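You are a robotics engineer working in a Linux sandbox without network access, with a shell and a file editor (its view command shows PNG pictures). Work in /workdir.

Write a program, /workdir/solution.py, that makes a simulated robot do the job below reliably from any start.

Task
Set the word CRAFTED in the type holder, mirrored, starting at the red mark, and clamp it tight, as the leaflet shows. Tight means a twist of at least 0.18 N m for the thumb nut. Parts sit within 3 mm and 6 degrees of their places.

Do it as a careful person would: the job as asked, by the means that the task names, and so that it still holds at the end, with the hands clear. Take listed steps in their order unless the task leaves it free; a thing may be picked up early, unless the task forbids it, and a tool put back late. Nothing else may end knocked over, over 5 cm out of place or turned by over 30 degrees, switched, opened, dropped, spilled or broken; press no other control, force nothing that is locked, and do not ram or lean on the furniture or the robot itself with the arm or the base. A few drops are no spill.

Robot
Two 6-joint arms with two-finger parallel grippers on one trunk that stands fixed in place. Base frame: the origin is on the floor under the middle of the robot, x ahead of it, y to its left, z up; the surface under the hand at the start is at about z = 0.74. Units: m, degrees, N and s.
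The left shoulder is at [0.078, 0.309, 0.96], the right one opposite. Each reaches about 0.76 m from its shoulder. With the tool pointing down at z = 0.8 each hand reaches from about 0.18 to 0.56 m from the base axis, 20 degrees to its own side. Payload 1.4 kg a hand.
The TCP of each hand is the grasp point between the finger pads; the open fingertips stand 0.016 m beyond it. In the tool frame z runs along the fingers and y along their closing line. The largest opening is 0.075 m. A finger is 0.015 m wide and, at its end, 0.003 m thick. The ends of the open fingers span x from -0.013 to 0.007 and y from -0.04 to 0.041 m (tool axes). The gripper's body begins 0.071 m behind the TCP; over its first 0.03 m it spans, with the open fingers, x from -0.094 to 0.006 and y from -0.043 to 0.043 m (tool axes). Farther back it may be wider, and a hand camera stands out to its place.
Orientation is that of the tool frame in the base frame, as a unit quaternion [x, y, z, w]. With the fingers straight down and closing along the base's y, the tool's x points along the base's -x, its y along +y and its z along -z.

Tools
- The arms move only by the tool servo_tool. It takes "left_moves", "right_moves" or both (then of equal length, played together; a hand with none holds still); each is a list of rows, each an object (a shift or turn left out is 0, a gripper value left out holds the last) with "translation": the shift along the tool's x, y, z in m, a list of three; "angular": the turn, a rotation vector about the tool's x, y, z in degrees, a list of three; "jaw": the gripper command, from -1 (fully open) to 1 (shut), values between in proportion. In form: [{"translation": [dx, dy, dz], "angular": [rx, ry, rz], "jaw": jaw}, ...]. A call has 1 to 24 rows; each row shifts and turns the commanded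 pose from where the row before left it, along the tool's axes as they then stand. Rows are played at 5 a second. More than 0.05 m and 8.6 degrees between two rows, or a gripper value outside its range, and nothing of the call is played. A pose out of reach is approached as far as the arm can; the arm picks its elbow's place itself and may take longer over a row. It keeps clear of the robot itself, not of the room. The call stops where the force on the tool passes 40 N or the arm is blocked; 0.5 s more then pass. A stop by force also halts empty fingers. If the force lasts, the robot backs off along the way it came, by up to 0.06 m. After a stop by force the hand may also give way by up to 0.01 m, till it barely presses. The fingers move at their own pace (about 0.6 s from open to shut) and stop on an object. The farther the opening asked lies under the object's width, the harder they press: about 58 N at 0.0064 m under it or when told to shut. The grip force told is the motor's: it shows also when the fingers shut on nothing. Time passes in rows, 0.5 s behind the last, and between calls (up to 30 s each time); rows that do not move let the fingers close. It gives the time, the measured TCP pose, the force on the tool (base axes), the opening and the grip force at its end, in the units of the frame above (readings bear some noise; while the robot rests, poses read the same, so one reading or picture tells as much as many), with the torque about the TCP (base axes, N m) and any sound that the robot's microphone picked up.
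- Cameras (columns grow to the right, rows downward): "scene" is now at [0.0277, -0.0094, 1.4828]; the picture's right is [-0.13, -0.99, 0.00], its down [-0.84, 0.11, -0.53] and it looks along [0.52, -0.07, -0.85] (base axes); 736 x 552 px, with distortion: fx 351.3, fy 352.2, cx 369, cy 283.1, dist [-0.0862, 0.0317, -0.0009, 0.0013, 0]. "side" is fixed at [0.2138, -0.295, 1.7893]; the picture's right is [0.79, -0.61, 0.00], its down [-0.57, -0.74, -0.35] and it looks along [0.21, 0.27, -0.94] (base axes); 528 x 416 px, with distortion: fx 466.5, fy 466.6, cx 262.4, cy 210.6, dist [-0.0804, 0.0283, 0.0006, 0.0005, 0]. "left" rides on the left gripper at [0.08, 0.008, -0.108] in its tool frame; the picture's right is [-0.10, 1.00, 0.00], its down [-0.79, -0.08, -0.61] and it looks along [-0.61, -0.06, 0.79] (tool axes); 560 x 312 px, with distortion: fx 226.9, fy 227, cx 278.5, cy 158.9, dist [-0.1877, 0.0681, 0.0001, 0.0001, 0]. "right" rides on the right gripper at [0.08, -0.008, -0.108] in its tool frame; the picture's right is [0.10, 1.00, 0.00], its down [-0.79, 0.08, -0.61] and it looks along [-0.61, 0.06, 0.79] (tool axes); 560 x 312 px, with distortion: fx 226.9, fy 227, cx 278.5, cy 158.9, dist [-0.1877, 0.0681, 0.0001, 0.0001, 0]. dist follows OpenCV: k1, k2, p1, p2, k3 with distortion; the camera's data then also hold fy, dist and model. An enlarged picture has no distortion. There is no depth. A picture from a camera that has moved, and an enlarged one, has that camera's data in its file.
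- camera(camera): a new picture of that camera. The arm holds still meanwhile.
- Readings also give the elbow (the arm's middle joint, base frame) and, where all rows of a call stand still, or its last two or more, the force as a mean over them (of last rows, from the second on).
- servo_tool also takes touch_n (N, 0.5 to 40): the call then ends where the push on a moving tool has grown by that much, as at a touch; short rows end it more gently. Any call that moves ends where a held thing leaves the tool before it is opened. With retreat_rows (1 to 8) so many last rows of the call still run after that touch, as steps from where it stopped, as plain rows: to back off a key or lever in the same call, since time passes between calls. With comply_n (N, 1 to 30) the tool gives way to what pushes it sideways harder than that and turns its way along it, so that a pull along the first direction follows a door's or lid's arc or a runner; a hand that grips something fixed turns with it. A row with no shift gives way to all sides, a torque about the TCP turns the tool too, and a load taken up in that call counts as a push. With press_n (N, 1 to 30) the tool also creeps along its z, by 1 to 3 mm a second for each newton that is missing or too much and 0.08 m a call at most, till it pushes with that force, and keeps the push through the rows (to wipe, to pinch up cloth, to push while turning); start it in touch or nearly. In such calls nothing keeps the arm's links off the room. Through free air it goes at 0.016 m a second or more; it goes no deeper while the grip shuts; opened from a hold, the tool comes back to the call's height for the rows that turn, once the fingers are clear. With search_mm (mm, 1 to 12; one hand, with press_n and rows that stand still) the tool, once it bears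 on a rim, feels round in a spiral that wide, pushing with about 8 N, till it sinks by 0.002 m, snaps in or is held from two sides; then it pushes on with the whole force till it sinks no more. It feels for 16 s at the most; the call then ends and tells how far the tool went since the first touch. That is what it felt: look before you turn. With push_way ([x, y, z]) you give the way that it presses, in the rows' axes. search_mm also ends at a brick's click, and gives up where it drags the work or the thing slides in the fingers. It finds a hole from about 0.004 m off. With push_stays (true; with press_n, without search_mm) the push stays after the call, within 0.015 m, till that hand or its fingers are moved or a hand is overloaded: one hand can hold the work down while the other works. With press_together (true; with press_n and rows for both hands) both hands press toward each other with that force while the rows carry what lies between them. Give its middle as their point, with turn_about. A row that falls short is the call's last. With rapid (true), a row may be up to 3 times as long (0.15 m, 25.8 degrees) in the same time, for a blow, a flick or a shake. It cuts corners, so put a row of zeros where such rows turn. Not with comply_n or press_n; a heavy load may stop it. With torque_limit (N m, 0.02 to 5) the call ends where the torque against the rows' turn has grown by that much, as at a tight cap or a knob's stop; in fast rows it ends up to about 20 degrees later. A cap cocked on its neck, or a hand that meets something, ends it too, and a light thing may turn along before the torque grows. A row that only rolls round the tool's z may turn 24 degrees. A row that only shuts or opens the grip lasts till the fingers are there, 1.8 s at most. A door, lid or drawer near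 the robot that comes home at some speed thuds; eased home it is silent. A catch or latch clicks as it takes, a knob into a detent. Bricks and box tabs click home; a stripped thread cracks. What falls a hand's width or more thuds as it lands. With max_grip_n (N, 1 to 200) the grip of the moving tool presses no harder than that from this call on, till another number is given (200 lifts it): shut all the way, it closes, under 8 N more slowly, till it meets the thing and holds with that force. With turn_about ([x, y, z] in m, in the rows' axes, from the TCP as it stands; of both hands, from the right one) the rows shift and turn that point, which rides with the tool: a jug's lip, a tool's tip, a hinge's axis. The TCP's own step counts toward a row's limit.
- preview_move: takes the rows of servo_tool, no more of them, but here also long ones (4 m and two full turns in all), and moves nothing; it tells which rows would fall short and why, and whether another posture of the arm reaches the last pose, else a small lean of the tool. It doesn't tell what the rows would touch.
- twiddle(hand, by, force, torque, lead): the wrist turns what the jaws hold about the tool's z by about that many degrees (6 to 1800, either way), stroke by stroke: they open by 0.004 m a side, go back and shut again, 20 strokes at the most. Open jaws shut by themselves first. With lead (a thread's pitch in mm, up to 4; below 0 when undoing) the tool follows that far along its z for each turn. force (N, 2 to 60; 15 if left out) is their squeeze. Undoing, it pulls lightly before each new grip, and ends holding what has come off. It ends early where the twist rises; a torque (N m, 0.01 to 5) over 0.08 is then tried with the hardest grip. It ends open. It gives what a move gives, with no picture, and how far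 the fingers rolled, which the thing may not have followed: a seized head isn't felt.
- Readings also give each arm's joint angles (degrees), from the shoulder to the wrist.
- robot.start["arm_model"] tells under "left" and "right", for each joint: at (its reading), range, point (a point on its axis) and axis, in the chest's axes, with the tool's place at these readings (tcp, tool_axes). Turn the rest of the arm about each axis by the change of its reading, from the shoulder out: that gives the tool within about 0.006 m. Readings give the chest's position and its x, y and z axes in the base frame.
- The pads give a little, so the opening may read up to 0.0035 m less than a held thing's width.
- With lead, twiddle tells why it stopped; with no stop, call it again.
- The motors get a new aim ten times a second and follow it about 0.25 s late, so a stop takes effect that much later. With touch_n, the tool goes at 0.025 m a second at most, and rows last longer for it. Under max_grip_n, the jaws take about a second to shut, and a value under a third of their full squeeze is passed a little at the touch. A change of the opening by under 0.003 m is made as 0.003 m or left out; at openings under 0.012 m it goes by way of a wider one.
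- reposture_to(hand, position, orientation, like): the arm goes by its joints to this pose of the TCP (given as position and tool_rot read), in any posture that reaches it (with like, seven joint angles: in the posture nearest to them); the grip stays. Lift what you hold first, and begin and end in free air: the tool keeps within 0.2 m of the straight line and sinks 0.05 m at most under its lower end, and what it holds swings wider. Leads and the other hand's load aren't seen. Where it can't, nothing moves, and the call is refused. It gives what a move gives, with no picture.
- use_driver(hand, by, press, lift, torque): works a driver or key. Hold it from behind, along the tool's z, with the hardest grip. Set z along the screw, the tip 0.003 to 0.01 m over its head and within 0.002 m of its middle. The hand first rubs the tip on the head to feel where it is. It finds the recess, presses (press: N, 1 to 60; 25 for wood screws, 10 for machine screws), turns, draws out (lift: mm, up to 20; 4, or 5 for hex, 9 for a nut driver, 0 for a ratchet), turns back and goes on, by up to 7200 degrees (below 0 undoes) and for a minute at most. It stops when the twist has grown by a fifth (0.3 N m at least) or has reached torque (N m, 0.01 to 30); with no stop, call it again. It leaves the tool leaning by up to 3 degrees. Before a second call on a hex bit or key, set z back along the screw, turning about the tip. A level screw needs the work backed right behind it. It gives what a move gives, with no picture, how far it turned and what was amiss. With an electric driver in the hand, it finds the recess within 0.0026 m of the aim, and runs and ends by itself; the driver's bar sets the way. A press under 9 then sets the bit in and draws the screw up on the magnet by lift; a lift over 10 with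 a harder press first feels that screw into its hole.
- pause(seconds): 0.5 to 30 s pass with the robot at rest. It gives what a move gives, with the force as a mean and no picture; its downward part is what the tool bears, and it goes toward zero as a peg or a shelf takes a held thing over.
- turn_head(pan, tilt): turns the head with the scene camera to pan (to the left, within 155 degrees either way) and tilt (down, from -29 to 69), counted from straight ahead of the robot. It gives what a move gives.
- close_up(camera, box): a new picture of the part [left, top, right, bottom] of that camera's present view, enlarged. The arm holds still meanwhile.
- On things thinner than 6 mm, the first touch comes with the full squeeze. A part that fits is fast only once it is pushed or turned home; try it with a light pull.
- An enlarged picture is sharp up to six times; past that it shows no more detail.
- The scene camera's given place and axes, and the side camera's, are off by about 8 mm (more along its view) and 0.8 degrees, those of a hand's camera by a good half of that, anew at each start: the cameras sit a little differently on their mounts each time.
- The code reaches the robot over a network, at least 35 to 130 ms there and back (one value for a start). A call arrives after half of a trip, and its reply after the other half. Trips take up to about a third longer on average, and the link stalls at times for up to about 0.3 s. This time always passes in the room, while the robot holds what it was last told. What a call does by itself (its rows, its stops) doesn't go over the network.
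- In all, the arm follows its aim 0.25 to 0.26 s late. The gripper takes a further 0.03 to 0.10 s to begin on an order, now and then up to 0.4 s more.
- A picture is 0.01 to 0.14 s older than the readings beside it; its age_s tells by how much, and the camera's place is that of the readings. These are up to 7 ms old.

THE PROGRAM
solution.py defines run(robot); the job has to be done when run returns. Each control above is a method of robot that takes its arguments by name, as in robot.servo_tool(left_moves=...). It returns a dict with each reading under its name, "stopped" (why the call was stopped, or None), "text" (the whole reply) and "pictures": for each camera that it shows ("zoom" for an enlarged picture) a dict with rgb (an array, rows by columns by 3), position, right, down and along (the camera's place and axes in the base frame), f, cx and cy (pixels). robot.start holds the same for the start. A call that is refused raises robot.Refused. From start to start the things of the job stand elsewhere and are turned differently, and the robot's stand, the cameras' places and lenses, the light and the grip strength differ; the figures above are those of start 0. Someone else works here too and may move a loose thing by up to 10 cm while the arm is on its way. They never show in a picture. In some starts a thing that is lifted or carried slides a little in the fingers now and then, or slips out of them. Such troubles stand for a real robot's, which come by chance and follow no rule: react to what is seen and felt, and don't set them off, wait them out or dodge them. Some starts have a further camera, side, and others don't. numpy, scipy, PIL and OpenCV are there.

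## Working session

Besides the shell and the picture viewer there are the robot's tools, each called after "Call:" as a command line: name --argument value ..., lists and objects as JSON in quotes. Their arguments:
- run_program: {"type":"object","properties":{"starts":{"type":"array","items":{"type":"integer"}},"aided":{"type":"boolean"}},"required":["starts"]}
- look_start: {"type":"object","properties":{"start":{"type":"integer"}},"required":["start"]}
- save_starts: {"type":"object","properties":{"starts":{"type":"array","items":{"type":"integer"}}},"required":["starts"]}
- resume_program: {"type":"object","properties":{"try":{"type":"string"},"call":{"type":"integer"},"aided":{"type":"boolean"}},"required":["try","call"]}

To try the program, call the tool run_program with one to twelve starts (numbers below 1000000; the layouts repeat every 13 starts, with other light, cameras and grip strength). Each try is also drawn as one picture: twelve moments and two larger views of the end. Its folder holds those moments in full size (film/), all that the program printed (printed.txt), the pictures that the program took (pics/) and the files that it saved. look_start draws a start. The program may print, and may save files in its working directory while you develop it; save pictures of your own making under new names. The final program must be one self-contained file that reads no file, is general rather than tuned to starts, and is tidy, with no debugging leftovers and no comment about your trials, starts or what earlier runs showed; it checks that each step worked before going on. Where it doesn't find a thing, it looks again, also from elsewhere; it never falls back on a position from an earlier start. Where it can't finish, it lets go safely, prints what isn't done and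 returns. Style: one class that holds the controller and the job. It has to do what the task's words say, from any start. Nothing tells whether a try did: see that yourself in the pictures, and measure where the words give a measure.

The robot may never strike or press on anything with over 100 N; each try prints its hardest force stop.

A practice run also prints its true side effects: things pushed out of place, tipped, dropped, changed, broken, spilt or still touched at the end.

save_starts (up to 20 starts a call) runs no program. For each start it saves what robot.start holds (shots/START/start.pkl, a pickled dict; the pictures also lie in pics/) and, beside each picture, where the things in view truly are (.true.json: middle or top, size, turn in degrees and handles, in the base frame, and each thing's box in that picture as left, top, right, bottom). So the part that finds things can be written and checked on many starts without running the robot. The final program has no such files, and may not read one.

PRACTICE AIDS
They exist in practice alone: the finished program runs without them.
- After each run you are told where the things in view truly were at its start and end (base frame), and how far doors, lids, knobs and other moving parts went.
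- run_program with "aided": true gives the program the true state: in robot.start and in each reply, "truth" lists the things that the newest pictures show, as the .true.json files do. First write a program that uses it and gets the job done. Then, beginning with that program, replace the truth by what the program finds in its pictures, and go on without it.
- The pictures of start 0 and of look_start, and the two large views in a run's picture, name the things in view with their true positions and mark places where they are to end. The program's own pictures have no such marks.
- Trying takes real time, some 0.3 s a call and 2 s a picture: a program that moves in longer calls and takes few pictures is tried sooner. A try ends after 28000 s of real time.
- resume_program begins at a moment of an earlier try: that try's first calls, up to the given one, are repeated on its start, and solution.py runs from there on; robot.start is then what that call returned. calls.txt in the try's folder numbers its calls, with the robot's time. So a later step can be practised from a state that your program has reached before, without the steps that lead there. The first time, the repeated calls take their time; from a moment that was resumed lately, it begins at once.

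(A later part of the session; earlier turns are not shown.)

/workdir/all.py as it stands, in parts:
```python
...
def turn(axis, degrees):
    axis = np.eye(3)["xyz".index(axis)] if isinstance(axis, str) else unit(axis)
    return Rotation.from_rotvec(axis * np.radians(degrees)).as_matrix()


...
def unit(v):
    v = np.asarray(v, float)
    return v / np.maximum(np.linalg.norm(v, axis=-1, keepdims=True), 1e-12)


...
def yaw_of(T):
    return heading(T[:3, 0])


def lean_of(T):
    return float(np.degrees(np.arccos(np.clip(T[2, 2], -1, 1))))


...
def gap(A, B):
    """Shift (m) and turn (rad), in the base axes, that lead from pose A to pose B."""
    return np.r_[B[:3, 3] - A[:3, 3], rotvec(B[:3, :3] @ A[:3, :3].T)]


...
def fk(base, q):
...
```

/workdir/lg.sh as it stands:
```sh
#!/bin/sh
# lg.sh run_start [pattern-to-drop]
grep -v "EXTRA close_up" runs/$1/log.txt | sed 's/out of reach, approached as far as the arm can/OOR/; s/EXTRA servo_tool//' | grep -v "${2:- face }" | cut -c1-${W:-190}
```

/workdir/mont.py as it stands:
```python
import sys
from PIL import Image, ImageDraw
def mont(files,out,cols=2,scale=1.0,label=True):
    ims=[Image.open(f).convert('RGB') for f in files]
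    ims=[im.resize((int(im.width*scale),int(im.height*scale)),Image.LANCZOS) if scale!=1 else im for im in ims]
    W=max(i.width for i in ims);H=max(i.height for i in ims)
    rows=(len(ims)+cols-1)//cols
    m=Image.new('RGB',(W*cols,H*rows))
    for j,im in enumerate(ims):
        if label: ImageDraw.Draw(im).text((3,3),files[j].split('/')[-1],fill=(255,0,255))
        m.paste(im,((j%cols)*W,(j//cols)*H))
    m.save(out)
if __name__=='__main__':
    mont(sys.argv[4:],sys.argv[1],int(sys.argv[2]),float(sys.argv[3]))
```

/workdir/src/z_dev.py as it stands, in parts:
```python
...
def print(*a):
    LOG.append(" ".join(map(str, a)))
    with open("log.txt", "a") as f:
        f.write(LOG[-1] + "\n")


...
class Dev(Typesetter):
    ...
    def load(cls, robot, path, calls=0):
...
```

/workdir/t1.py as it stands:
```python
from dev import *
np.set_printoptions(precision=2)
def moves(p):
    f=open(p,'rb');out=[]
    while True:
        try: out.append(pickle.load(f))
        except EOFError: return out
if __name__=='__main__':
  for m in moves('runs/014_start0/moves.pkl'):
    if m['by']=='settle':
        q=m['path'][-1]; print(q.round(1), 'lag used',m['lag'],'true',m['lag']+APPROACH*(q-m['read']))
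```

```bash
cd /workdir; ls runs | tail -15; W=230 ./lg.sh 025_start1 | grep -v "stops so far" | head -90
```

```text
022_start2
023_start2
024_start3
025_start1
025_start10
025_start11
025_start12
025_start2
025_start3
025_start4
025_start5
025_start6
025_start7
025_start8
025_start9
[6 t8] EXTRA camera {'taken': ''}
[16 t8] survey 14 [('unknown', 'u', 0.0)]
[42 t53] advance C upright left direct [-3.0, 38.0, 114.0, -18.0, -16.0, 22.0]
[47 t63] take C [ 0.7  1.9 -1.1]
[57 t82] line_up C [-2.2  4.9 16.8  0.5 -0.3  0.6]
[63 t100] line_up C [-0.1 -0.1 16.4  0.3 -0.1 -0. ]
[64 t103] lowered -0.0018
[74 t115] row C 0.86 -0.0 -0.3
[79 t115] survey 13 []
[79 t115] advance R upright left [ 0.3  -0.03] [-10.0, 72.0, 48.0, 6.0, 13.0, -6.0]
[86 t139] take R [-0.4  3.6  2.1]
[91 t155] take R [ 0.8 -0.4  0.7]
[110 t185] survey 13 []
[110 t185] advance R upright right direct [46.0, 29.0, 118.0, 30.0, 20.0, -91.0]
[112 t192] look r R FAIL 0.11 281 item [0. 0. 0. 0. 0. 0.] tool [0. 0. 0. 0. 0. 0.]
Looking again, as the R isn't where it was.
[119 t199] survey 13 []
[119 t199] advance R upright right direct [34.0, 24.0, 128.0, 33.0, 24.0, -108.0]
[124 t213] take R [ 0.7 -0.4 -0.1]
[137 t242] line_up R [ 0.6  1.4 16.8  0.4 -0.2  0.2]
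[141 t253] line_up R [ 0.1 -0.1 15.9  0.1 -0.   0. ]
[142 t256] lowered 0.0116
[148 t271] line_up R [ 0.5 -0.5 11.8 -0.4  0.2 -0.1]
[149 t273] lowered -0.0001
[159 t288] row R 0.88 -1.2 -0.2
[160 t288] survey 12 []
[160 t288] advance A upright left direct [-38.0, 24.0, 136.0, -10.0, 34.0, -44.0]
[167 t308] take A [-1.6  1.5 -1.4]
[171 t319] take A [ 0.9 -0.2  0.3]
[181 t339] line_up A [ 0.2  1.9 15.8  0.   0.2  1.4]
[186 t354] line_up A [ 1.  -0.5 17.5  0.2 -0.2 -0.1]
[187 t357] lowered -0.0009
[196 t369] row A 0.8 -1.4 -0.1
[197 t369] survey 11 []
[197 t369] advance F upright left direct [-21.0, 73.0, 40.0, 44.0, -39.0, 67.0]
[206 t396] take F [-2.6  5.6 -1.2]
[207 t400] STOP servo_tool stopped in row 12 (left hand): the force on the tool passed its limit at 41 N (the readings are from after the stop); the commanded pose is now the measured one
Looking again, as the left arm stopped in row 12 (left hand): the force on the tool passed its limit at 41 N (the readings are from after the stop); the commanded pose is now the measured one.
Looking again, as the left arm didn't follow.
[214 t408] survey 11 [('brass', 's', 0.61)]
[216 t415] advance brass side left [ 0.32 -0.04] [-33.0, 68.0, 49.0, 31.0, 17.0, -23.0]
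[221 t430] take brass [2.6 0.4 0.9]
[228 t452] take brass [ 2.1 -1.5  3.7]
[234 t471] take brass [-2.  -0.2  0.8]
[236 t475] take brass [-0.8  0.6 -1. ]
[253 t501] survey 11 [('brass', 's', 0.85)]
[255 t509] advance brass side left [ 0.29 -0.08] [-56.0, 45.0, 92.0, 29.0, -9.0, 51.0]
Looking again, as it found no way there; nothing moved.
Looking again, as the left arm didn't follow.
[269 t533] survey 11 [('brass', 's', 0.76)]
[272 t541] advance brass side left [0.35 0.16] [-56.0, 44.0, 93.0, 28.0, -8.0, 51.0]
[277 t555] take brass [ 1.7 -0.5  1.9]
[279 t559] take brass [-0.1 -0.   0.3]
[295 t580] survey 11 [('brass', 's', 0.71)]
[297 t587] advance brass side left [0.35 0.12] [-30.0, 24.0, 129.0, 9.0, -5.0, 35.0]
[302 t601] take brass [2.  1.5 1.5]
[304 t605] take brass [ 0.9 -0.7  0.3]
[322 t628] survey 11 [('brass', 's', 0.7)]
[324 t636] advance brass side right [0.36 0.07] [38.0, 72.0, 57.0, 55.0, 41.0, 81.0]
Looking again, as it found no way there; nothing moved.
Looking again, as the right arm didn't follow.
[335 t659] survey 11 [('brass', 's', 0.82)]
[337 t664] advance brass side right [0.36 0.07] [38.0, 72.0, 56.0, 55.0, 41.0, 81.0]
Looking again, as it found no way there; nothing moved.
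Looking again, as the right arm didn't follow.
[348 t687] survey 11 [('brass', 's', 0.77)]
[350 t693] advance brass side right [0.36 0.07] [38.0, 73.0, 55.0, 56.0, 41.0, 80.0]
Looking again, as it found no way there; nothing moved.
Looking again, as it found no way there; nothing moved.
Not done: set the F, set the T, set the E, set the D, set the spacer, put the plate on, put a nut on, put a nut on, tighten a nut, tighten a nut, tighten a nut
[363 t706] end c(51,1,25) r(36,1,25) a(19,1,25)
```

```bash
cd /workdir; grep -h "EXTRA" runs/025_start*/log.txt | sed 's/^\[[0-9]* t[0-9]*\] //' | sed 's/[0-9.]\+/N/g' | cut -c1-200 | sort | uniq -c | sort -rn | head -20; grep -h "STOP\|SOUND" runs/025_start*/log.txt | cut -c1-200 | head -40
```

```text
   2353 EXTRA close_up {'N times; it has an f, cx and cy of its own': ''}
    686 EXTRA servo_tool {'stops so far': 'N, the hardest at N N'}
     41 EXTRA servo_tool {'left hand out of reach, approached as far as the arm can': 'row N (row N: the arm would meet the other arm; short by N m and N degrees)'}
     32 EXTRA servo_tool {'right hand out of reach, approached as far as the arm can': 'row N (row N: the arm would meet the other arm; short by N m and N degrees)'}
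     25 EXTRA reposture_to {'stops so far': 'N, the hardest at N N'}
     12 EXTRA camera {'taken': ''}
      5 EXTRA servo_tool {'right hand out of reach, approached as far as the arm can': 'row N (row N: joint N at its end (N is at the shoulder); short by N m and N degrees)'}
      3 EXTRA servo_tool {'right hand out of reach, approached as far as the arm can': 'row N (row N: the arm would meet the other arm; short by N m and N degrees)', 'stops so far': 'N, the hardest at N N'}
      2 EXTRA servo_tool {'left hand out of reach, approached as far as the arm can': 'row N (row N: the arm would meet the other arm; short by N m and N degrees)', 'stops so far': 'N, the hardest at N N'}
      1 EXTRA servo_tool {'right hand out of reach, approached as far as the arm can': 'row N (row N: the arm would meet the other arm; short by N m and N degrees)', 'the left forearm leant on something, up t
      1 EXTRA servo_tool {'left hand out of reach, approached as far as the arm can': 'row N (row N: joint N at its end (N is at the shoulder); short by N m and N degrees)', 'stops so far': 'N, the hardest at
[207 t400] STOP servo_tool stopped in row 12 (left hand): the force on the tool passed its limit at 41 N (the readings are from after the stop); the commanded pose is now the measured one
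[397 t803] STOP servo_tool stopped in row 11 (right hand): the force on the tool passed its limit at 42 N (the readings are from after the stop); the commanded pose is now the measured one
[116 t201] STOP servo_tool stopped in row 5 (right hand): the held thing left the tool; the commanded pose is now the measured one
[381 t759] STOP servo_tool stopped in row 5 (right hand): the held thing left the tool; the commanded pose is now the measured one
[321 t586] STOP servo_tool stopped in row 14 (left hand): the held thing left the tool; the commanded pose is now the measured one
[469 t900] STOP servo_tool stopped in row 5 (right hand): the held thing left the tool; the commanded pose is now the measured one
```

```bash
cd /workdir; sed -n '195,212p' runs/025_start1/calls.txt | cut -c1-200; ls runs/025_start1/ | grep -E "v0(19|20|21)"; python3 - <<'E'
from t1 import *
ms=moves('runs/025_start1/moves.pkl')
for i,m in enumerate(ms):
    q=m['path'][-1]
    if abs(q[0]+21)<4 and abs(q[5]-67)<8:
        base=np.array([0.06,0.3 if m['arm']=='left' else -0.3,0.96])
        print(i,m['arm'][0],m['by'][:8],len(m['path']),q.round(1),'lag',m['lag'].round(1),'miss',(m['read']-q).round(1),(gap(fk(base,q),fk(base,m['read']))[:3]*1e3).round(1))
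print()
ms=moves('runs/025_start10/moves.pkl')
for i,m in enumerate(ms):
    q=m['path'][-1]
    if abs(q[0]-33)<4 and abs(q[5]-13)<8 and q[1]>60:
        base=np.array([0.06,0.3 if m['arm']=='left' else -0.3,0.96])
        print(i,m['arm'][0],m['by'][:8],len(m['path']),q.round(1),'lag',m['lag'].round(1),'miss',(m['read']-q).round(1),(gap(fk(base,q),fk(base,m['read']))[:3]*1e3).round(1))
E
ls runs/025_start10/ | grep -E "v0(38|39|40)"
```

```text
195 369.2 s close_up
196 369.4 s close_up
197 369.9 s close_up
198 372.5 s servo_tool
199 377.8 s servo_tool
200 377.9 s close_up
201 381.0 s servo_tool
202 384.6 s servo_tool
203 388.4 s servo_tool
204 392.4 s servo_tool
205 396.2 s servo_tool
206 396.3 s close_up
207 399.5 s servo_tool
208 400.3 s servo_tool
209 405.6 s servo_tool
210 406.4 s reposture_to
211 407.5 s servo_tool
212 408.2 s reposture_to
v0197_survey.jpg
v0200_look_F.jpg
v0206_look_F.jpg
v0214_survey.jpg
v0218_look_brass.jpg
87 l travel 16 [-20.6  69.1  40.   47.5 -39.4  67.4] lag [ 0.4  1.7 -0.4  1.2  0.7  0.8] miss [-0.3  0.8 -0.9 -1.2  0.2 -0.6] [ 4.1 -4.3 -1.5]
88 l settle 12 [-20.4  75.5  35.8  46.7 -39.2  68.3] lag [ 0.4  1.7 -0.4  1.2  0.7  0.8] miss [ 0.  -0.7  0.3 -0.7 -0.1  0.1] [ 3.6 -1.2  6.9]
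89 l settle 15 [-20.4  75.5  35.8  46.7 -39.2  68.3] lag [ 0.4  1.9 -0.5  1.   0.8  0.8] miss [-0.1 -1.   1.7 -1.2 -0.1 -0.2] [ 0.  -0.9  2.6]
90 l settle 15 [-20.4  75.5  35.8  46.7 -39.2  68.3] lag [ 0.4  2.2 -0.9  0.6  0.8  0.8] miss [-0.1 -0.  -0.6 -0.1 -0.  -0.2] [ 2.1 -1.5  3.4]
91 l settle 15 [-20.4  75.5  35.8  46.7 -39.2  68.3] lag [ 0.4  2.2 -0.7  0.5  0.8  0.9] miss [ 0.1  0.4  0.4 -0.5 -0.1 -0.1] [-1.1  0.7 -5.4]
92 l settle 15 [-20.4  75.5  35.8  46.7 -39.2  68.3] lag [ 0.4  2.1 -0.8  0.4  0.9  0.9] miss [ 0.1 -0.2  0.7 -0.1 -0.2  0. ] [-1.4  1.7 -1.3]
93 l settle 15 [-20.5  81.1  24.3  54.  -40.2  70.3] lag [ 0.4  2.2 -0.9  0.4  0.9  0.9] miss [ 0.8 -1.5  4.6  0.6 -1.6 -0.2] [-13.3   9.1  -8. ]

175 r travel 19 [ 32.6  75.4  34.4  17.1 -14.2  13.1] lag [0.5 1.4 0.3 1.1 1.4 0.6] miss [ 0.5 -0.3  1.2  0.3  0.5 -0.3] [-6.9  3.4 -5.8]
176 r settle 12 [ 32.3  82.6  27.   17.9 -14.9  13.2] lag [0.5 1.4 0.3 1.1 1.4 0.6] miss [-0.  -1.5  0.9 -1.6  0.1 -0. ] [ 5.   3.  15.5]
177 r settle 15 [ 32.3  82.6  27.   17.9 -14.9  13.2] lag [ 0.4  1.9 -0.   0.6  1.3  0.6] miss [ 0.1 -0.7  1.  -1.3  0.1 -0. ] [1.5 2.7 4.5]
178 r settle 15 [ 32.3  82.6  27.   17.9 -14.9  13.2] lag [ 0.5  2.2 -0.4  0.2  1.3  0.6] miss [ 0.  -0.1  0.8  0.   0.  -0.1] [-2.1 -1.  -4. ]
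179 r settle 15 [ 32.3  82.6  27.   17.9 -14.9  13.2] lag [ 0.5  2.2 -0.6  0.2  1.3  0.7] miss [ 0.   1.1 -0.1  0.2 -0.1  0.1] [ -3.3  -1.6 -12.9]
180 r settle 15 [ 32.3  82.6  27.   17.9 -14.9  13.2] lag [ 0.5  1.8 -0.6  0.3  1.3  0.6] miss [-0.1 -0.4  1.   0.   0.4 -0.2] [-2.2 -1.  -3. ]
181 r settle 15 [ 32.3  82.6  27.   17.9 -14.9  13.2] lag [ 0.5  1.9 -0.9  0.3  1.2  0.7] miss [-0.1 -0.1 -0.3  0.3 -0.1 -0.1] [ 1.1 -1.3  2. ]
182 r settle 16 [ 33.9  88.6  14.2  26.4 -21.7  19.3] lag [ 0.4  2.  -0.8  0.3  1.2  0.7] miss [ 1.  -4.7 10.6 -0.3 -0.3 -1.7] [-22.5  -3.5 -18.5]
184 r travel 18 [30.9 72.6 41.8  6.3 -8.   5.8] lag [ 0.4  2.  -0.8  0.3  1.2  0.7] miss [ 0.2 -0.7  1.7  0.4  0.1  0.1] [-6.  -1.  -5.2]
185 r settle 12 [31.1 75.9 44.6 -0.3 -7.8  5.9] lag [ 0.4  2.  -0.8  0.3  1.2  0.7] miss [ 0.1 -0.4 -1.   0.6 -0.1 -0.2] [ 2.6  2.1 10. ]
186 r settle 15 [31.1 75.9 44.6 -0.3 -7.8  5.9] lag [ 0.5  2.1 -0.5  0.5  1.2  0.8] miss [0.1 0.2 0.  0.6 0.  0. ] [-2.2 -0.4 -4. ]
187 r settle 15 [31.1 75.9 44.6 -0.3 -7.8  5.9] lag [ 0.5  2.  -0.5  0.7  1.2  0.8] miss [-0.1 -0.  -1.1  0.8  0.3 -0. ] [2.2 0.9 5.7]
188 r settle 15 [31.1 75.9 44.6 -0.3 -7.8  5.9] lag [ 0.4  2.  -0.1  1.   1.1  0.8] miss [-0.   0.2 -0.6  0.4  0.1  0.1] [0.9 0.3 1.4]
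189 r settle 15 [31.3 76.3 44.   0.1 -8.1  6.1] lag [0.4 2.  0.1 1.1 1.1 0.8] miss [ 0.   0.2 -0.6  0.5 -0.1 -0. ] [0.4 0.3 0.5]
190 r take 5 [31.2 74.2 43.5  2.3 -8.   6.3] lag [0.4 1.9 0.3 1.3 1.1 0.8] miss [ 0.   1.1  0.2  0.4 -0.1 -0.1] [ -4.   -2.4 -15.3]
v0387_survey.jpg
v0389_look_D.jpg
v0396_look_D.jpg
v0404_survey.jpg
v0406_look_D.jpg
```

```bash
cd /workdir; python3 mont.py pics/m.png 3 1 runs/025_start1/v0200_look_F.jpg runs/025_start1/v0206_look_F.jpg runs/025_start1/v0214_survey.jpg runs/025_start10/v0389_look_D.jpg runs/025_start10/v0396_look_D.jpg runs/025_start10/v0387_survey.jpg
```

```text
(no output)
```

View /workdir/pics/m.png

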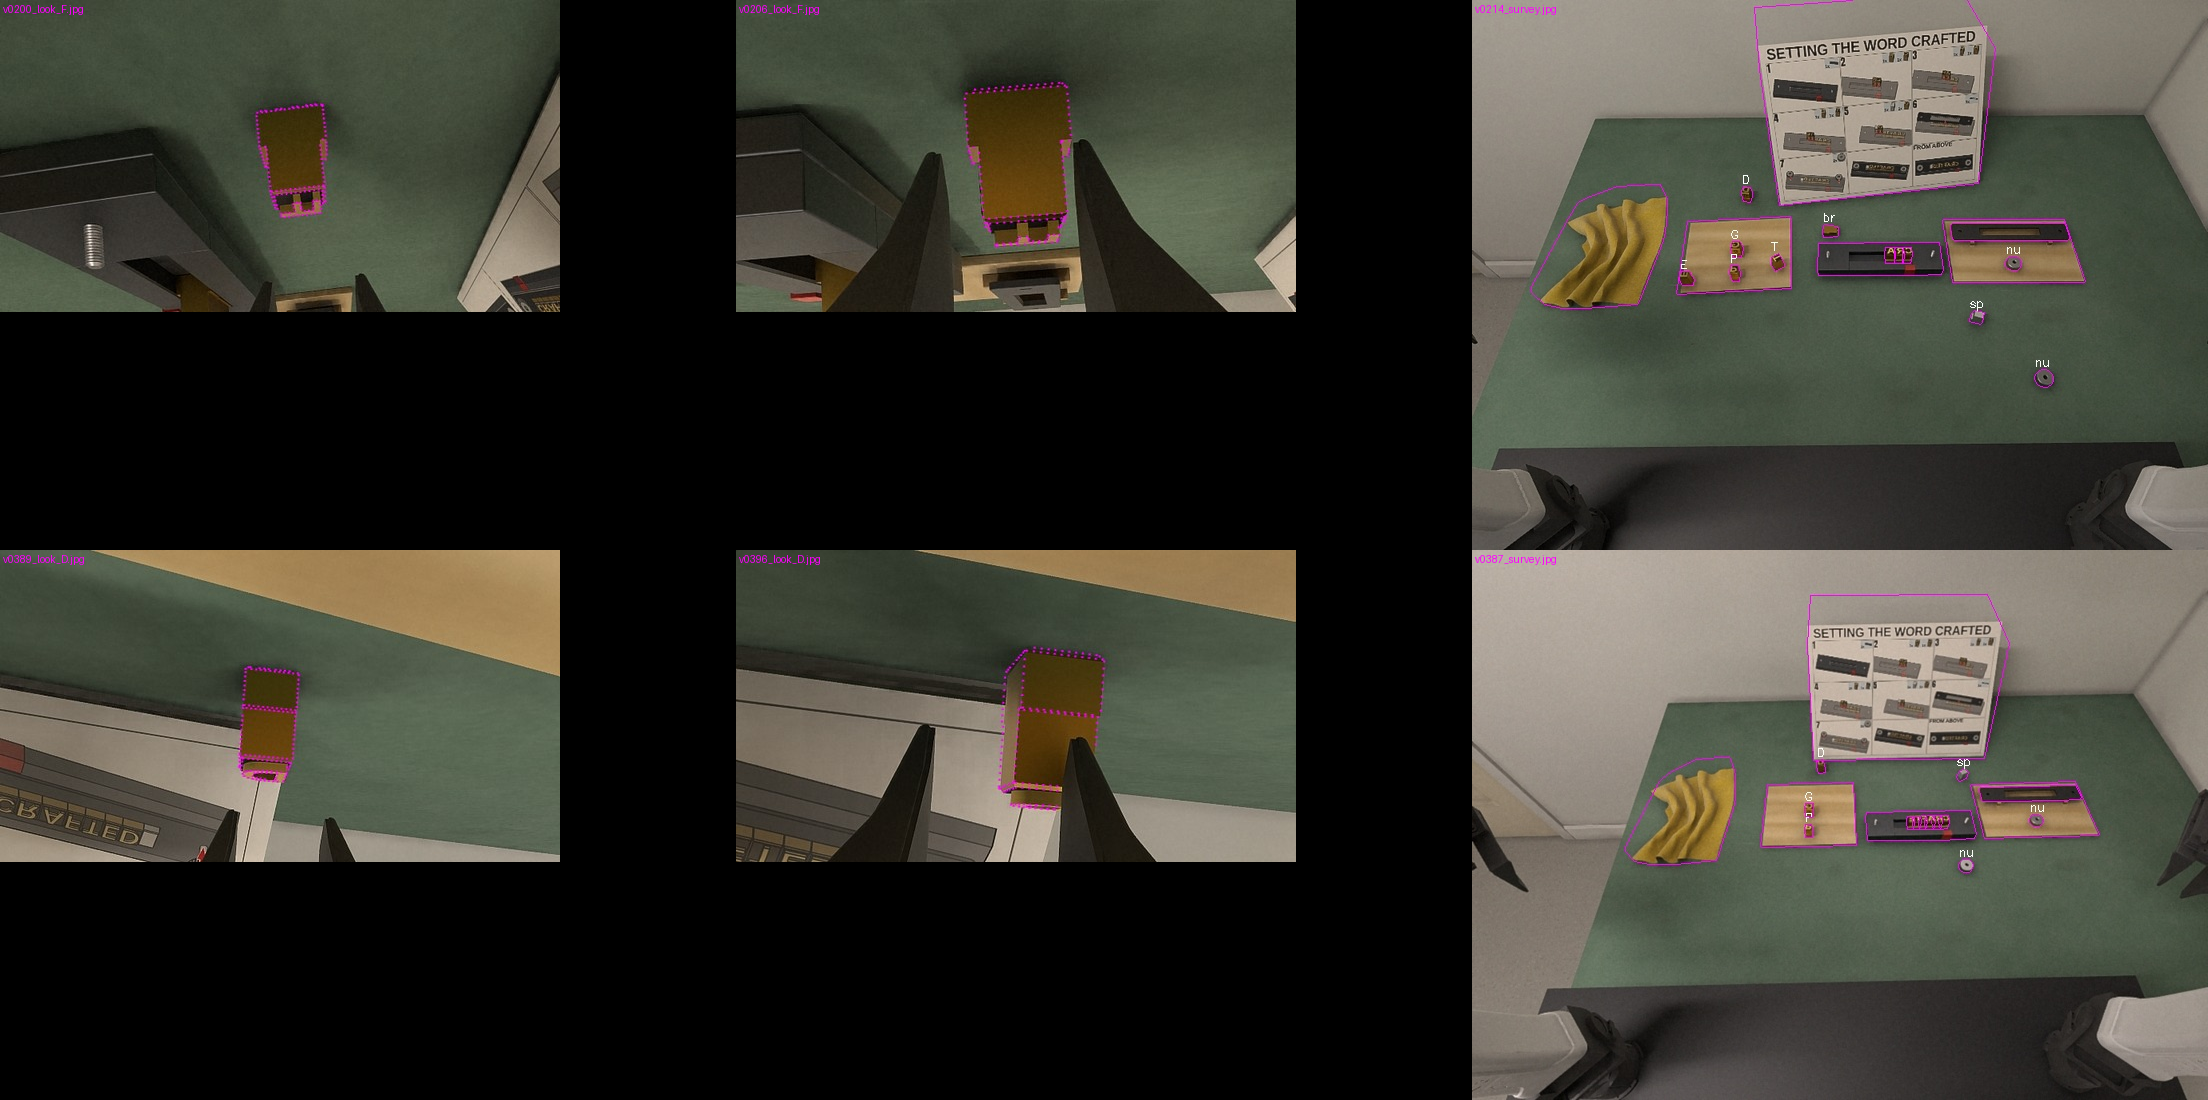

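```bash
cd /workdir; cat > t11.py <<'E'
from dev import *
def looks(run):
    out=[]
    with open(f'runs/{run}/looks.pkl','rb') as f:
        while True:
            try: out.append(pickle.load(f))
            except EOFError: return out
if __name__=='__main__':
  for run,calls in (('025_start10',(389,396,406,411,413)),('025_start1',(200,206))):
    for l in looks(run):
        if l['call'] in calls:
            g=gap(l['T'],l['found'].T); print(run,l['call'],l['by'],'prior',l['T'][:3,3],round(yaw_of(l['T']),1),'found',l['found'].T[:3,3],round(yaw_of(l['found'].T),1),'lean',round(lean_of(l['found'].T),1),round(l['found'].support,2),'sd',np.sqrt(np.diag(l['found'].spread))[:3]*1e3, 'view',l['viewT'][:3,2])
E
python3 t11.py; grep -n " D \|sort D\|letter d\| d" runs/025_start10/printed.txt | head; head -c 1500 runs/025_start10/printed.txt;  W=200 ./lg.sh 025_start10 | grep -v "stops so far" | sed -n '/\[38[0-9] /,/\[44[0-9] /p'
```

```text
025_start10 389 look prior [0.6525 0.0498 0.74  ] 104.6 found [0.659  0.0476 0.7409] 103.6 lean 0.4 0.82 sd [0.3206 0.1773 0.1431] view [ 0.9461  0.32   -0.0493]
025_start10 396 look prior [0.6535 0.0497 0.74  ] 103.8 found [0.6658 0.0608 0.7412] 96.5 lean 0.4 0.66 sd [0.3    0.1244 0.044 ] view [ 0.956   0.2915 -0.0336]
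025_start10 406 look prior [0.6629 0.0528 0.74  ] 97.3 found [0.6624 0.0556 0.7401] 97.6 lean 0.5 0.83 sd [0.27   0.139  0.1111] view [0.9009 0.4326 0.0342]
025_start10 411 look prior [0.6627 0.0531 0.74  ] 97.5 found [0.662  0.0552 0.7387] 97.4 lean 0.2 0.85 sd [0.1436 0.0693 0.0254] view [0.8993 0.4338 0.056 ]
025_start10 413 look prior [0.6626 0.0537 0.7399] 97.3 found [0.663  0.0538 0.7399] 97.3 lean 0.3 0.85 sd [0.1507 0.0699 0.0263] view [0.9005 0.4316 0.0529]
025_start1 200 look prior [0.5945 0.0359 0.74  ] -90.8 found [0.5984 0.0373 0.7379] -91.1 lean 0.3 0.85 sd [0.0834 0.2951 0.173 ] view [-0.0599 -0.9913 -0.1173]
025_start1 206 look prior [0.5953 0.0361 0.7399] -91.1 found [0.5962 0.0319 0.7399] -92.9 lean 0.6 0.87 sd [0.0511 0.1675 0.0491] view [-0.0757 -0.9897 -0.1218]
1:cpu 140; setbacks 4: the right arm didn't follow x2; the right arm stopped in row 11 (right hand): the force on the tool passed its limit at 42 N (the readings are from after the stop); the commanded pose is now the measured one x1; the nut doesn't get tight x1 []
cpu 140; setbacks 4: the right arm didn't follow x2; the right arm stopped in row 11 (right hand): the force on the tool passed its limit at 42 N (the readings are from after the stop); the commanded pose is now the measured one x1; the nut doesn't get tight x1 []
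[386 t771] row E 0.8 -0.8 -0.2
[387 t771] survey 8 []
[387 t771] advance D upright right [ 0.29 -0.01] [33.0, 79.0, 34.0, 14.0, -14.0, 13.0]
[396 t800] take D [-10.  -13.7   0.9]
[397 t803] STOP servo_tool stopped in row 11 (right hand): the force on the tool passed its limit at 42 N (the readings are from after the stop); the commanded pose is now the measured one
Looking again, as the right arm stopped in row 11 (right hand): the force on the tool passed its limit at 42 N (the readings are from after the stop); the commanded pose is now the measured one.
[404 t810] survey 8 []
[404 t810] advance D upright right [ 0.29 -0.05] [31.0, 77.0, 42.0, 2.0, -8.0, 6.0]
[411 t833] take D [ 1.6 -1.6  2.6]
[413 t837] take D [0.2 0.4 0.4]
[430 t867] survey 8 []
[430 t867] advance D upright right direct [43.0, 47.0, 90.0, 48.0, 6.0, 29.0]
[435 t880] take D [ 2.1 -0.4  0.2]
[437 t884] take D [ 0.   1.1 -1. ]
[446 t900] line_up D [-1.7 -1.4 14.9  0.2  0.2 -0.9]
```

```bash
cd /workdir; python3 - <<'E'
import re,glob
for f in sorted(glob.glob('runs/025_start*/log.txt')):
    L=open(f).read().split('\n'); out=[]
    for i,l in enumerate(L):
        if ' advance ' in l:
            q=re.findall(r'\[([-\d., ]+)\]$',l)[0]; e=float(q.split(',')[2]); c0=int(l[1:].split()[0]); name=l.split()[3]
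            for k in L[i+1:i+40]:
                if ' advance ' in k: break
                if ' take ' in k:
                    v=[float(x) for x in re.findall(r'\[([-\d. ]+)\]$',k)[0].split()]; c=int(k[1:].split()[0])
                    h=(v[0]**2+v[1]**2)**.5
                    out.append(f"{name[:2]}:e{e:.0f}/n{c-c0}/{h:.1f}" + ("!!" if h>3.5 else "")); break
    print(f.split('/')[1][4:], ' '.join(out))
E
```

```text
start1 C:e114/n5/2.0 R:e48/n7/3.6!! R:e128/n5/0.8 A:e136/n7/2.2 F:e40/n9/6.2!! br:e49/n5/2.6 br:e93/n5/1.8 br:e129/n5/2.5
start10 C:e58/n6/3.7!! C:e115/n5/1.4 br:e45/n5/4.5!! br:e122/n5/1.2 R:e74/n7/3.4 A:e55/n4/4.4!! F:e41/n5/5.4!! T:e57/n9/4.9!! T:e117/n5/2.6 E:e43/n10/8.5!! D:e34/n9/17.0!! D:e42/n7/2.3 D:e90/n5/2.1 sp:e51/n9/1.9 pl:e49/n4/1.9 nu:e126/n4/0.7 nu:e86/n4/0.9
start11 br:e73/n7/0.4 br:e104/n10/1.0 C:e120/n5/0.5 R:e89/n4/2.8 A:e52/n6/3.3 F:e47/n9/3.9!! T:e71/n5/4.5!! T:e119/n7/0.4 E:e93/n7/0.7 D:e46/n7/3.5 D:e126/n6/1.8 sp:e47/n4/6.3!! pl:e53/n7/1.2 nu:e123/n4/0.4 nu:e93/n5/0.9
start12 C:e63/n4/2.5 C:e121/n4/3.1 R:e54/n7/4.6!! A:e62/n8/3.4 A:e109/n4/2.2 F:e53/n9/4.2!! F:e132/n4/2.5 T:e56/n9/4.2!! T:e84/n6/3.5!! E:e87/n4/1.8 D:e38/n6/2.6 sp:e113/n6/3.1 pl:e51/n5/1.1 nu:e81/n5/0.9 nu:e109/n5/1.4 nu:e87/n4/2.5
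start2 C:e68/n5/0.9 R:e55/n5/4.1!! R:e84/n6/2.3 R:e85/n6/3.1 R:e83/n5/2.6 br:e121/n5/2.2
start3 br:e72/n5/2.1 br:e114/n4/4.2!! C:e84/n5/3.2 R:e42/n5/4.2!! br:e53/n9/59.7!!
start4 C:e110/n4/3.1 R:e50/n5/3.4 R:e106/n4/0.8 R:e100/n4/2.3 A:e65/n4/1.0 F:e44/n6/2.7 F:e47/n4/0.8 T:e59/n7/3.5!! T:e116/n5/0.6 E:e60/n6/4.4!! E:e59/n5/4.9!! br:e49/n9/4.0!! br:e139/n7/1.8 D:e89/n4/3.3 sp:e58/n7/2.1 pl:e52/n6/2.8 nu:e116/n4/0.4 nu:e90/n4/1.2
start5 C:e58/n6/3.8!! C:e55/n4/4.5!! C:e69/n7/4.6!! R:e56/n5/4.4!! R:e135/n4/0.3 A:e97/n5/3.9!! F:e47/n7/4.8!! F:e109/n6/3.0 T:e44/n7/6.8!! br:e142/n4/0.9 br:e114/n5/1.6 br:e109/n4/2.3 E:e101/n4/1.4 D:e43/n9/1.8 D:e85/n6/4.2!! D:e86/n4/4.3!! sp:e52/n8/1.9 sp:e109/n6/2.8 pl:e57/n5/2.6 nu:e113/n4/1.4 nu:e88/n6/1.1
start6 C:e69/n5/2.9 C:e66/n5/3.6!! R:e51/n5/2.9 R:e126/n5/0.6 A:e86/n5/3.7!! A:e99/n7/2.6 F:e53/n4/4.7!! F:e87/n4/3.2 br:e58/n7/0.9 br:e137/n5/1.3
start7 C:e65/n5/1.4 C:e97/n5/2.7 R:e51/n7/4.0!! R:e102/n5/3.4 A:e49/n4/4.8!! F:e45/n8/2.5 F:e92/n6/3.0 br:e50/n5/2.2 br:e51/n9/1.6 br:e110/n6/0.5 T:e58/n9/4.9!! E:e96/n4/0.9 E:e89/n7/4.0!! E:e84/n4/3.3 D:e43/n6/4.5!! D:e139/n5/0.4 sp:e74/n9/3.7!! pl:e52/n7/3.1 nu:e117/n5/2.6 nu:e86/n6/0.6
start8 C:e111/n4/2.4 br:e46/n8/1.6 br:e114/n4/3.3 R:e81/n4/2.2 R:e49/n6/1.5 A:e115/n8/1.3 F:e47/n8/3.8!! F:e120/n7/1.7 T:e51/n4/3.3 T:e52/n6/4.2!! E:e140/n6/2.3 D:e68/n7/3.6!! sp:e53/n5/2.5
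start9 C:e57/n4/1.1 C:e71/n7/2.1 R:e99/n6/2.7 br:e142/n6/1.4 A:e78/n4/1.0 F:e53/n5/2.7 T:e59/n6/0.8 T:e105/n6/0.6 E:e119/n7/0.8 D:e59/n9/1.8 D:e136/n5/2.0 sp:e137/n6/1.2 pl:e44/n6/0.1 nu:e82/n7/2.8 nu:e69/n6/1.6
```

```bash
cd /workdir; cat > t12.py <<'E'
from t11 import *
import re
rows=[]
for s in range(1,13):
    run=f'025_start{s}'; L=open(f'runs/{run}/log.txt').read().split('\n'); lk={}
    for l in looks(run):
        if l['by']=='look': lk[l['call']]=l
    for i,l in enumerate(L):
        if ' advance ' in l:
            q=np.array([float(x) for x in re.findall(r'\[([-\d., ]+)\]$',l)[0].split(',')]); c0=int(l[1:].split()[0]); name=l.split()[3]; arm=l.split()[5]
            for k in L[i+1:i+40]:
                if ' advance ' in k: break
                if ' take ' in k:
                    v=np.array([float(x) for x in re.findall(r'\[([-\d. ]+)\]$',k)[0].split()]); c=int(k[1:].split()[0])
                    b=lk[c]; g=gap(b['T'],b['found'].T)[:3]*1e3   # surprise of second look
                    R=turn('z',q[0]); ray=unit(b['T'][:3,3]-b['viewT'][:3,3])
                    rows.append((s,name,arm,q,g@R,g@ray,v@R)); break
for arm in ('left','right'):
  for lo,hi in ((0,65),(65,100),(100,200)):
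    r=[x for x in rows if x[2]==arm and lo<=x[3][2]<hi and np.abs(x[4]).max()<12]
    G=np.array([x[4] for x in r]); V=np.array([x[6] for x in r])
    print(arm,lo,hi,len(r),'surprise radial/lateral/z mean',G.mean(0).round(1),'sd',G.std(0).round(1),'ray',np.mean([x[5] for x in r]).round(1),np.std([x[5] for x in r]).round(1),'| miss mean',V.mean(0).round(1),V.std(0).round(1))
for x in rows:
    if x[3][2]<65 and x[0] in (5,7,10,12): print(x[0],x[1],x[2][0],x[3],x[4].round(1),round(x[5],1))
E
python3 t12.py
```

```text
left 0 65 39 surprise radial/lateral/z mean [-0.2 -3.1 -0.1] sd [1.2 1.1 0.8] ray -0.3 1.9 | miss mean [0.2 4.5 0.8] [1.7 9.  4.2]
left 65 100 20 surprise radial/lateral/z mean [-0.3 -1.9 -0.1] sd [0.8 1.2 0.8] ray -0.2 1.4 | miss mean [0.7 1.6 0.2] [0.9 1.4 0.9]
left 100 200 18 surprise radial/lateral/z mean [ 0.3 -1.1 -0.1] sd [1.  1.4 0.8] ray 1.0 1.2 | miss mean [-0.2  1.1 -0.5] [1.2 1.4 1.1]
right 0 65 27 surprise radial/lateral/z mean [ 0.2  2.4 -0.2] sd [1.6 1.5 1. ] ray 0.8 1.7 | miss mean [-0.  -2.4  1. ] [2.2 1.8 2.1]
right 65 100 27 surprise radial/lateral/z mean [ 0.   2.  -0.3] sd [0.6 1.4 0.6] ray 0.5 1.4 | miss mean [ 0.3 -2.1  0.5] [1.1 1.7 1.1]
right 100 200 32 surprise radial/lateral/z mean [ 0.1  0.7 -0.2] sd [0.8 1.  0.7] ray 0.5 1.0 | miss mean [-0.  -0.7 -0.1] [1.4 1.  0.9]
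5 C l [-14.  61.  58.  45.  -1.  -2.] [-0.7 -3.   0.2] -0.5
5 C l [-14.  63.  55.  46.  -1.  -2.] [-0.1 -3.8  0.9] -0.6
5 R l [ -8.  65.  56.  26. -18.  25.] [ 0.8 -4.4 -0.2] 2.7
5 F l [-24.  68.  47.  39.  -0.  -2.] [-0.2 -4.2  0.3] -0.3
5 T r [ 28.  71.  44.  43.  41. -64.] [0.2 5.6 1.1] 4.7
5 D r [ 24.  74.  43.  18.  21. -23.] [ 1.3  2.2 -1. ] 2.5
5 spacer r [-16.  70.  52.   8.  10. -11.] [ 1.3  0.4 -1. ] 1.6
5 plate r [ -9.  62.  57.  53. -17.  81.] [-0.7  0.6 -1.2] 0.3
7 R l [-8. 68. 51. 29. -3.  1.] [-0.9 -3.6 -0.1] -0.3
7 A r [49. 67. 49. 33.  7. -4.] [-0.1  4.3  0.5] 0.4
7 F l [-24.  74.  45.  21.  12. -15.] [-0.6 -2.2  0.1] -1.1
7 brass l [-23.  67.  50.  58. -26.  74.] [ 1.  -1.   0.1] 0.9
7 brass r [ 64.  68.  51.  63.  -7. -66.] [-0.6  2.4 -3. ] 3.7
7 T r [ 60.  62.  58.  59.  17. -90.] [-0.3  3.5 -0.3] 2.6
7 D l [-9. 76. 43. 14. -6.  3.] [ 2.2 -3.7  0.1] 2.7
7 plate r [ -6.  65.  52.  61. -13.  88.] [-1.3  1.4 -0. ] -1.2
10 C l [-15.  61.  58.  50.   9. -38.] [-1.3 -3.5  0.7] -2.7
10 brass l [-16.  73.  45.  25.  17. -19.] [ 1.  -3.4  2.2] -1.0
10 A r [ 44.  63.  55.  54.   4. -34.] [0.3 3.7 0.2] 1.4
10 F r [16. 70. 41. 52. -6. 22.] [5.7 3.1 2.3] 1.6
10 T r [30. 62. 57. 32.  4. -9.] [0.1 4.2 1.1] 0.3
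10 E r [ 60.  72.  43.  41. -40.  61.] [-4.3  2.7 -0.1] -3.8
10 D r [ 33.  79.  34.  14. -14.  13.] [16.4  2.6  1.2] 14.1
10 D r [31. 77. 42.  2. -8.  6.] [ 0.5  2.1 -1.3] 0.6
10 spacer r [ -1.  65.  51.  36.  12. -25.] [ 1.5  1.9 -0.8] 2.2
10 plate r [-14.  66.  49.  56. -18.  76.] [0.9 0.6 0.2] -0.3
12 C l [ -6.  58.  63.  58.  15. -82.] [ 0.4 -2.8  1.2] -2.8
12 R l [-6. 69. 54. 14.  3. -3.] [ 0.4 -3.7 -0.5] 0.5
12 A l [-27.  58.  62.  50. -11.  42.] [-0.  -3.1  0.9] 1.0
12 F r [27. 70. 53. 13. -7. 13.] [ 0.4  4.2 -0.4] -0.0
12 T l [-22.  62.  56.  50.   6. -24.] [-1.5 -3.8  0.5] -2.3
12 D l [-11.  75.  38.  30.  10. -14.] [ 0.4 -2.6 -0.8] 0.0
12 plate r [ -4.  66.  51.  60. -19.  86.] [0.7 0.3 1.4] -0.9
```

```bash
cd /workdir; for s in 12 9; do W=250 ./lg.sh 025_start$s "stops so far\| face \| twists " | sed -n '/ stud /,$p' | grep -v "line_up\| take \|look . holder ok" | tail -42; done
```

```text
[549 t1098] stud -1 0.18 35.1
[550 t1098] survey 4 []
[550 t1098] advance nut upright left direct [-46.0, 48.0, 87.0, 42.0, 19.0, -76.0]
[572 t1158] nut lowered [ 0.2 -0.3 -0.2] -0.0002
[579 t1168] stud 1 0.73 31.3
[579 t1168] stud -1 0.73 31.4
[579 t1168] survey 3 []
[620 t1295] heights [32.1, 32.7, 32.1, 31.5, 30.8, 31.2]
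[651 t1334] stroke 0.07 30.856
[684 t1376] stroke 0.08 30.8507
[715 t1416] stroke 0.06 30.9491
[746 t1455] stroke 0.07 30.999
[778 t1496] stroke 0.09 31.8654
[808 t1535] stroke 0.06 32.6872
Looking again, as the nut doesn't get tight.
[813 t1553] stud 1 0.67 26.1
[813 t1553] stud -1 0.7 31.1
[813 t1553] survey 3 []
[819 t1573] heights [27.1]
[853 t1606] stroke 0.09 27.2223
[875 t1636] stroke 0.31 26.4701
[880 t1653] stud 1 0.55 24.7
[880 t1653] stud -1 0.66 31.8
[880 t1653] survey 2 []
[964 t1885] heights [31.7, 31.6, 31.3, 31.2, 30.6, 30.3, 29.8, 29.6, 29.2, 29.0, 28.2]
[988 t1909] stroke 0.08 28.0484
[1014 t1937] stroke 0.09 27.9543
[1041 t1971] stroke 0.1 27.1635
[1066 t1995] stroke 0.08 27.051
[1093 t2027] stroke 0.09 26.5138
[1116 t2050] stroke 0.07 26.0164
[1142 t2078] stroke 0.08 25.7324
[1157 t2092] stroke 0.3 25.4759
[1161 t2099] stud 1 0.65 25.3
[1161 t2099] stud -1 0.67 25.3
[1161 t2099] survey 1 []
[1169 t2126] heights [26.1]
[1179 t2142] stroke 0.34 26.8425
[1184 t2151] stud 1 0.58 24.6
[1184 t2151] stud -1 0.63 25.6
[1184 t2151] survey 0 []
[1185 t2151] end c(51,1,25) r(36,2,25) a(20,1,25) f(5,1,25) t(-8,1,25) e(-22,1,25) d(-36,0,25) spacer(-50,0,22) plate(-1,1,24) nut(97,2,31) nut(-97,0,31)
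[683 t1278] stroke 0.07 27.687
[710 t1306] stroke 0.11 28.018
[737 t1333] stroke 0.08 27.5512
[764 t1369] stroke 0.09 27.8441
Looking again, as the nut doesn't get tight.
[769 t1385] stud 1 0.66 26.0
[769 t1385] stud -1 0.65 31.9
[769 t1385] survey 3 []
[775 t1401] heights [25.9]
[806 t1433] stroke 0.33 26.1936
[811 t1443] stud 1 0.66 25.4
[811 t1443] stud -1 0.67 31.8
[812 t1443] survey 2 []
[856 t1600] heights [30.0, 29.6, 29.2, 29.0, 28.7, 28.6, 28.6, 28.6]
[882 t1626] stroke 0.06 28.7104
[908 t1656] stroke 0.07 28.7082
[934 t1685] stroke 0.08 28.4757
[963 t1716] stroke 0.1 28.3866
[989 t1746] stroke 0.05 28.2753
[1017 t1776] stroke 0.09 28.3332
[1043 t1806] stroke 0.08 28.1855
Looking again, as the nut doesn't get tight.
[1047 t1815] stud 1 0.65 25.5
[1047 t1815] stud -1 0.65 25.8
[1047 t1815] survey 2 []
[1054 t1838] heights [25.2]
[1081 t1868] stroke 0.19 25.0683
[1090 t1881] stroke 0.33 24.767
[1094 t1891] stud 1 0.67 25.4
[1094 t1891] stud -1 0.65 25.5
[1095 t1891] survey 1 []
[1104 t1922] heights [25.2]
Looking again, as the grip on the nut is wrong.
[1113 t1943] stud 1 0.63 25.3
[1113 t1943] stud -1 0.65 25.5
[1113 t1943] survey 1 []
[1121 t1971] heights [25.4]
[1128 t1987] stroke 0.36 25.1408
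[1133 t1997] stud 1 0.66 25.5
[1133 t1997] stud -1 0.62 25.4
[1133 t1997] survey 0 []
[1134 t1997] end c(51,1,25) r(36,1,25) a(20,2,25) f(6,2,25) t(-8,1,25) e(-21,1,25) d(-35,1,25) spacer(-51,2,23) plate(1,1,24) nut(97,1,31) nut(-97,2,31)
```

```bash
cd /workdir; ls runs/025_start12 | grep -E "v0(58|59|6|7|80).*look" | tr '\n' ' '; python3 mont.py pics/m.png 3 1 $(ls runs/025_start12/v0*look_holder.jpg | awk -F'/v' '$2+0>580 && $2+0<810' | sed -n '1p;7p;13p') $(ls runs/025_start12/v0*look_nut.jpg | awk -F'/v' '$2+0>580 && $2+0<810' | sed -n '1p;7p;13p')
```

```text
v0582_look_holder.jpg v0582_look_nut.jpg v0585_look_holder.jpg v0585_look_nut.jpg v0592_look_holder.jpg v0592_look_nut.jpg v0599_look_holder.jpg v0599_look_nut.jpg v0606_look_holder.jpg v0606_look_nut.jpg v0613_look_holder.jpg v0613_look_nut.jpg v0620_look_holder.jpg v0620_look_nut.jpg v0651_look_holder.jpg v0651_look_nut.jpg v0684_look_holder.jpg v0684_look_nut.jpg v0715_look_holder.jpg v0715_look_nut.jpg v0746_look_holder.jpg v0746_look_nut.jpg v0778_look_holder.jpg v0778_look_nut.jpg v0808_look_holder.jpg v0808_look_nut.jpg 
```

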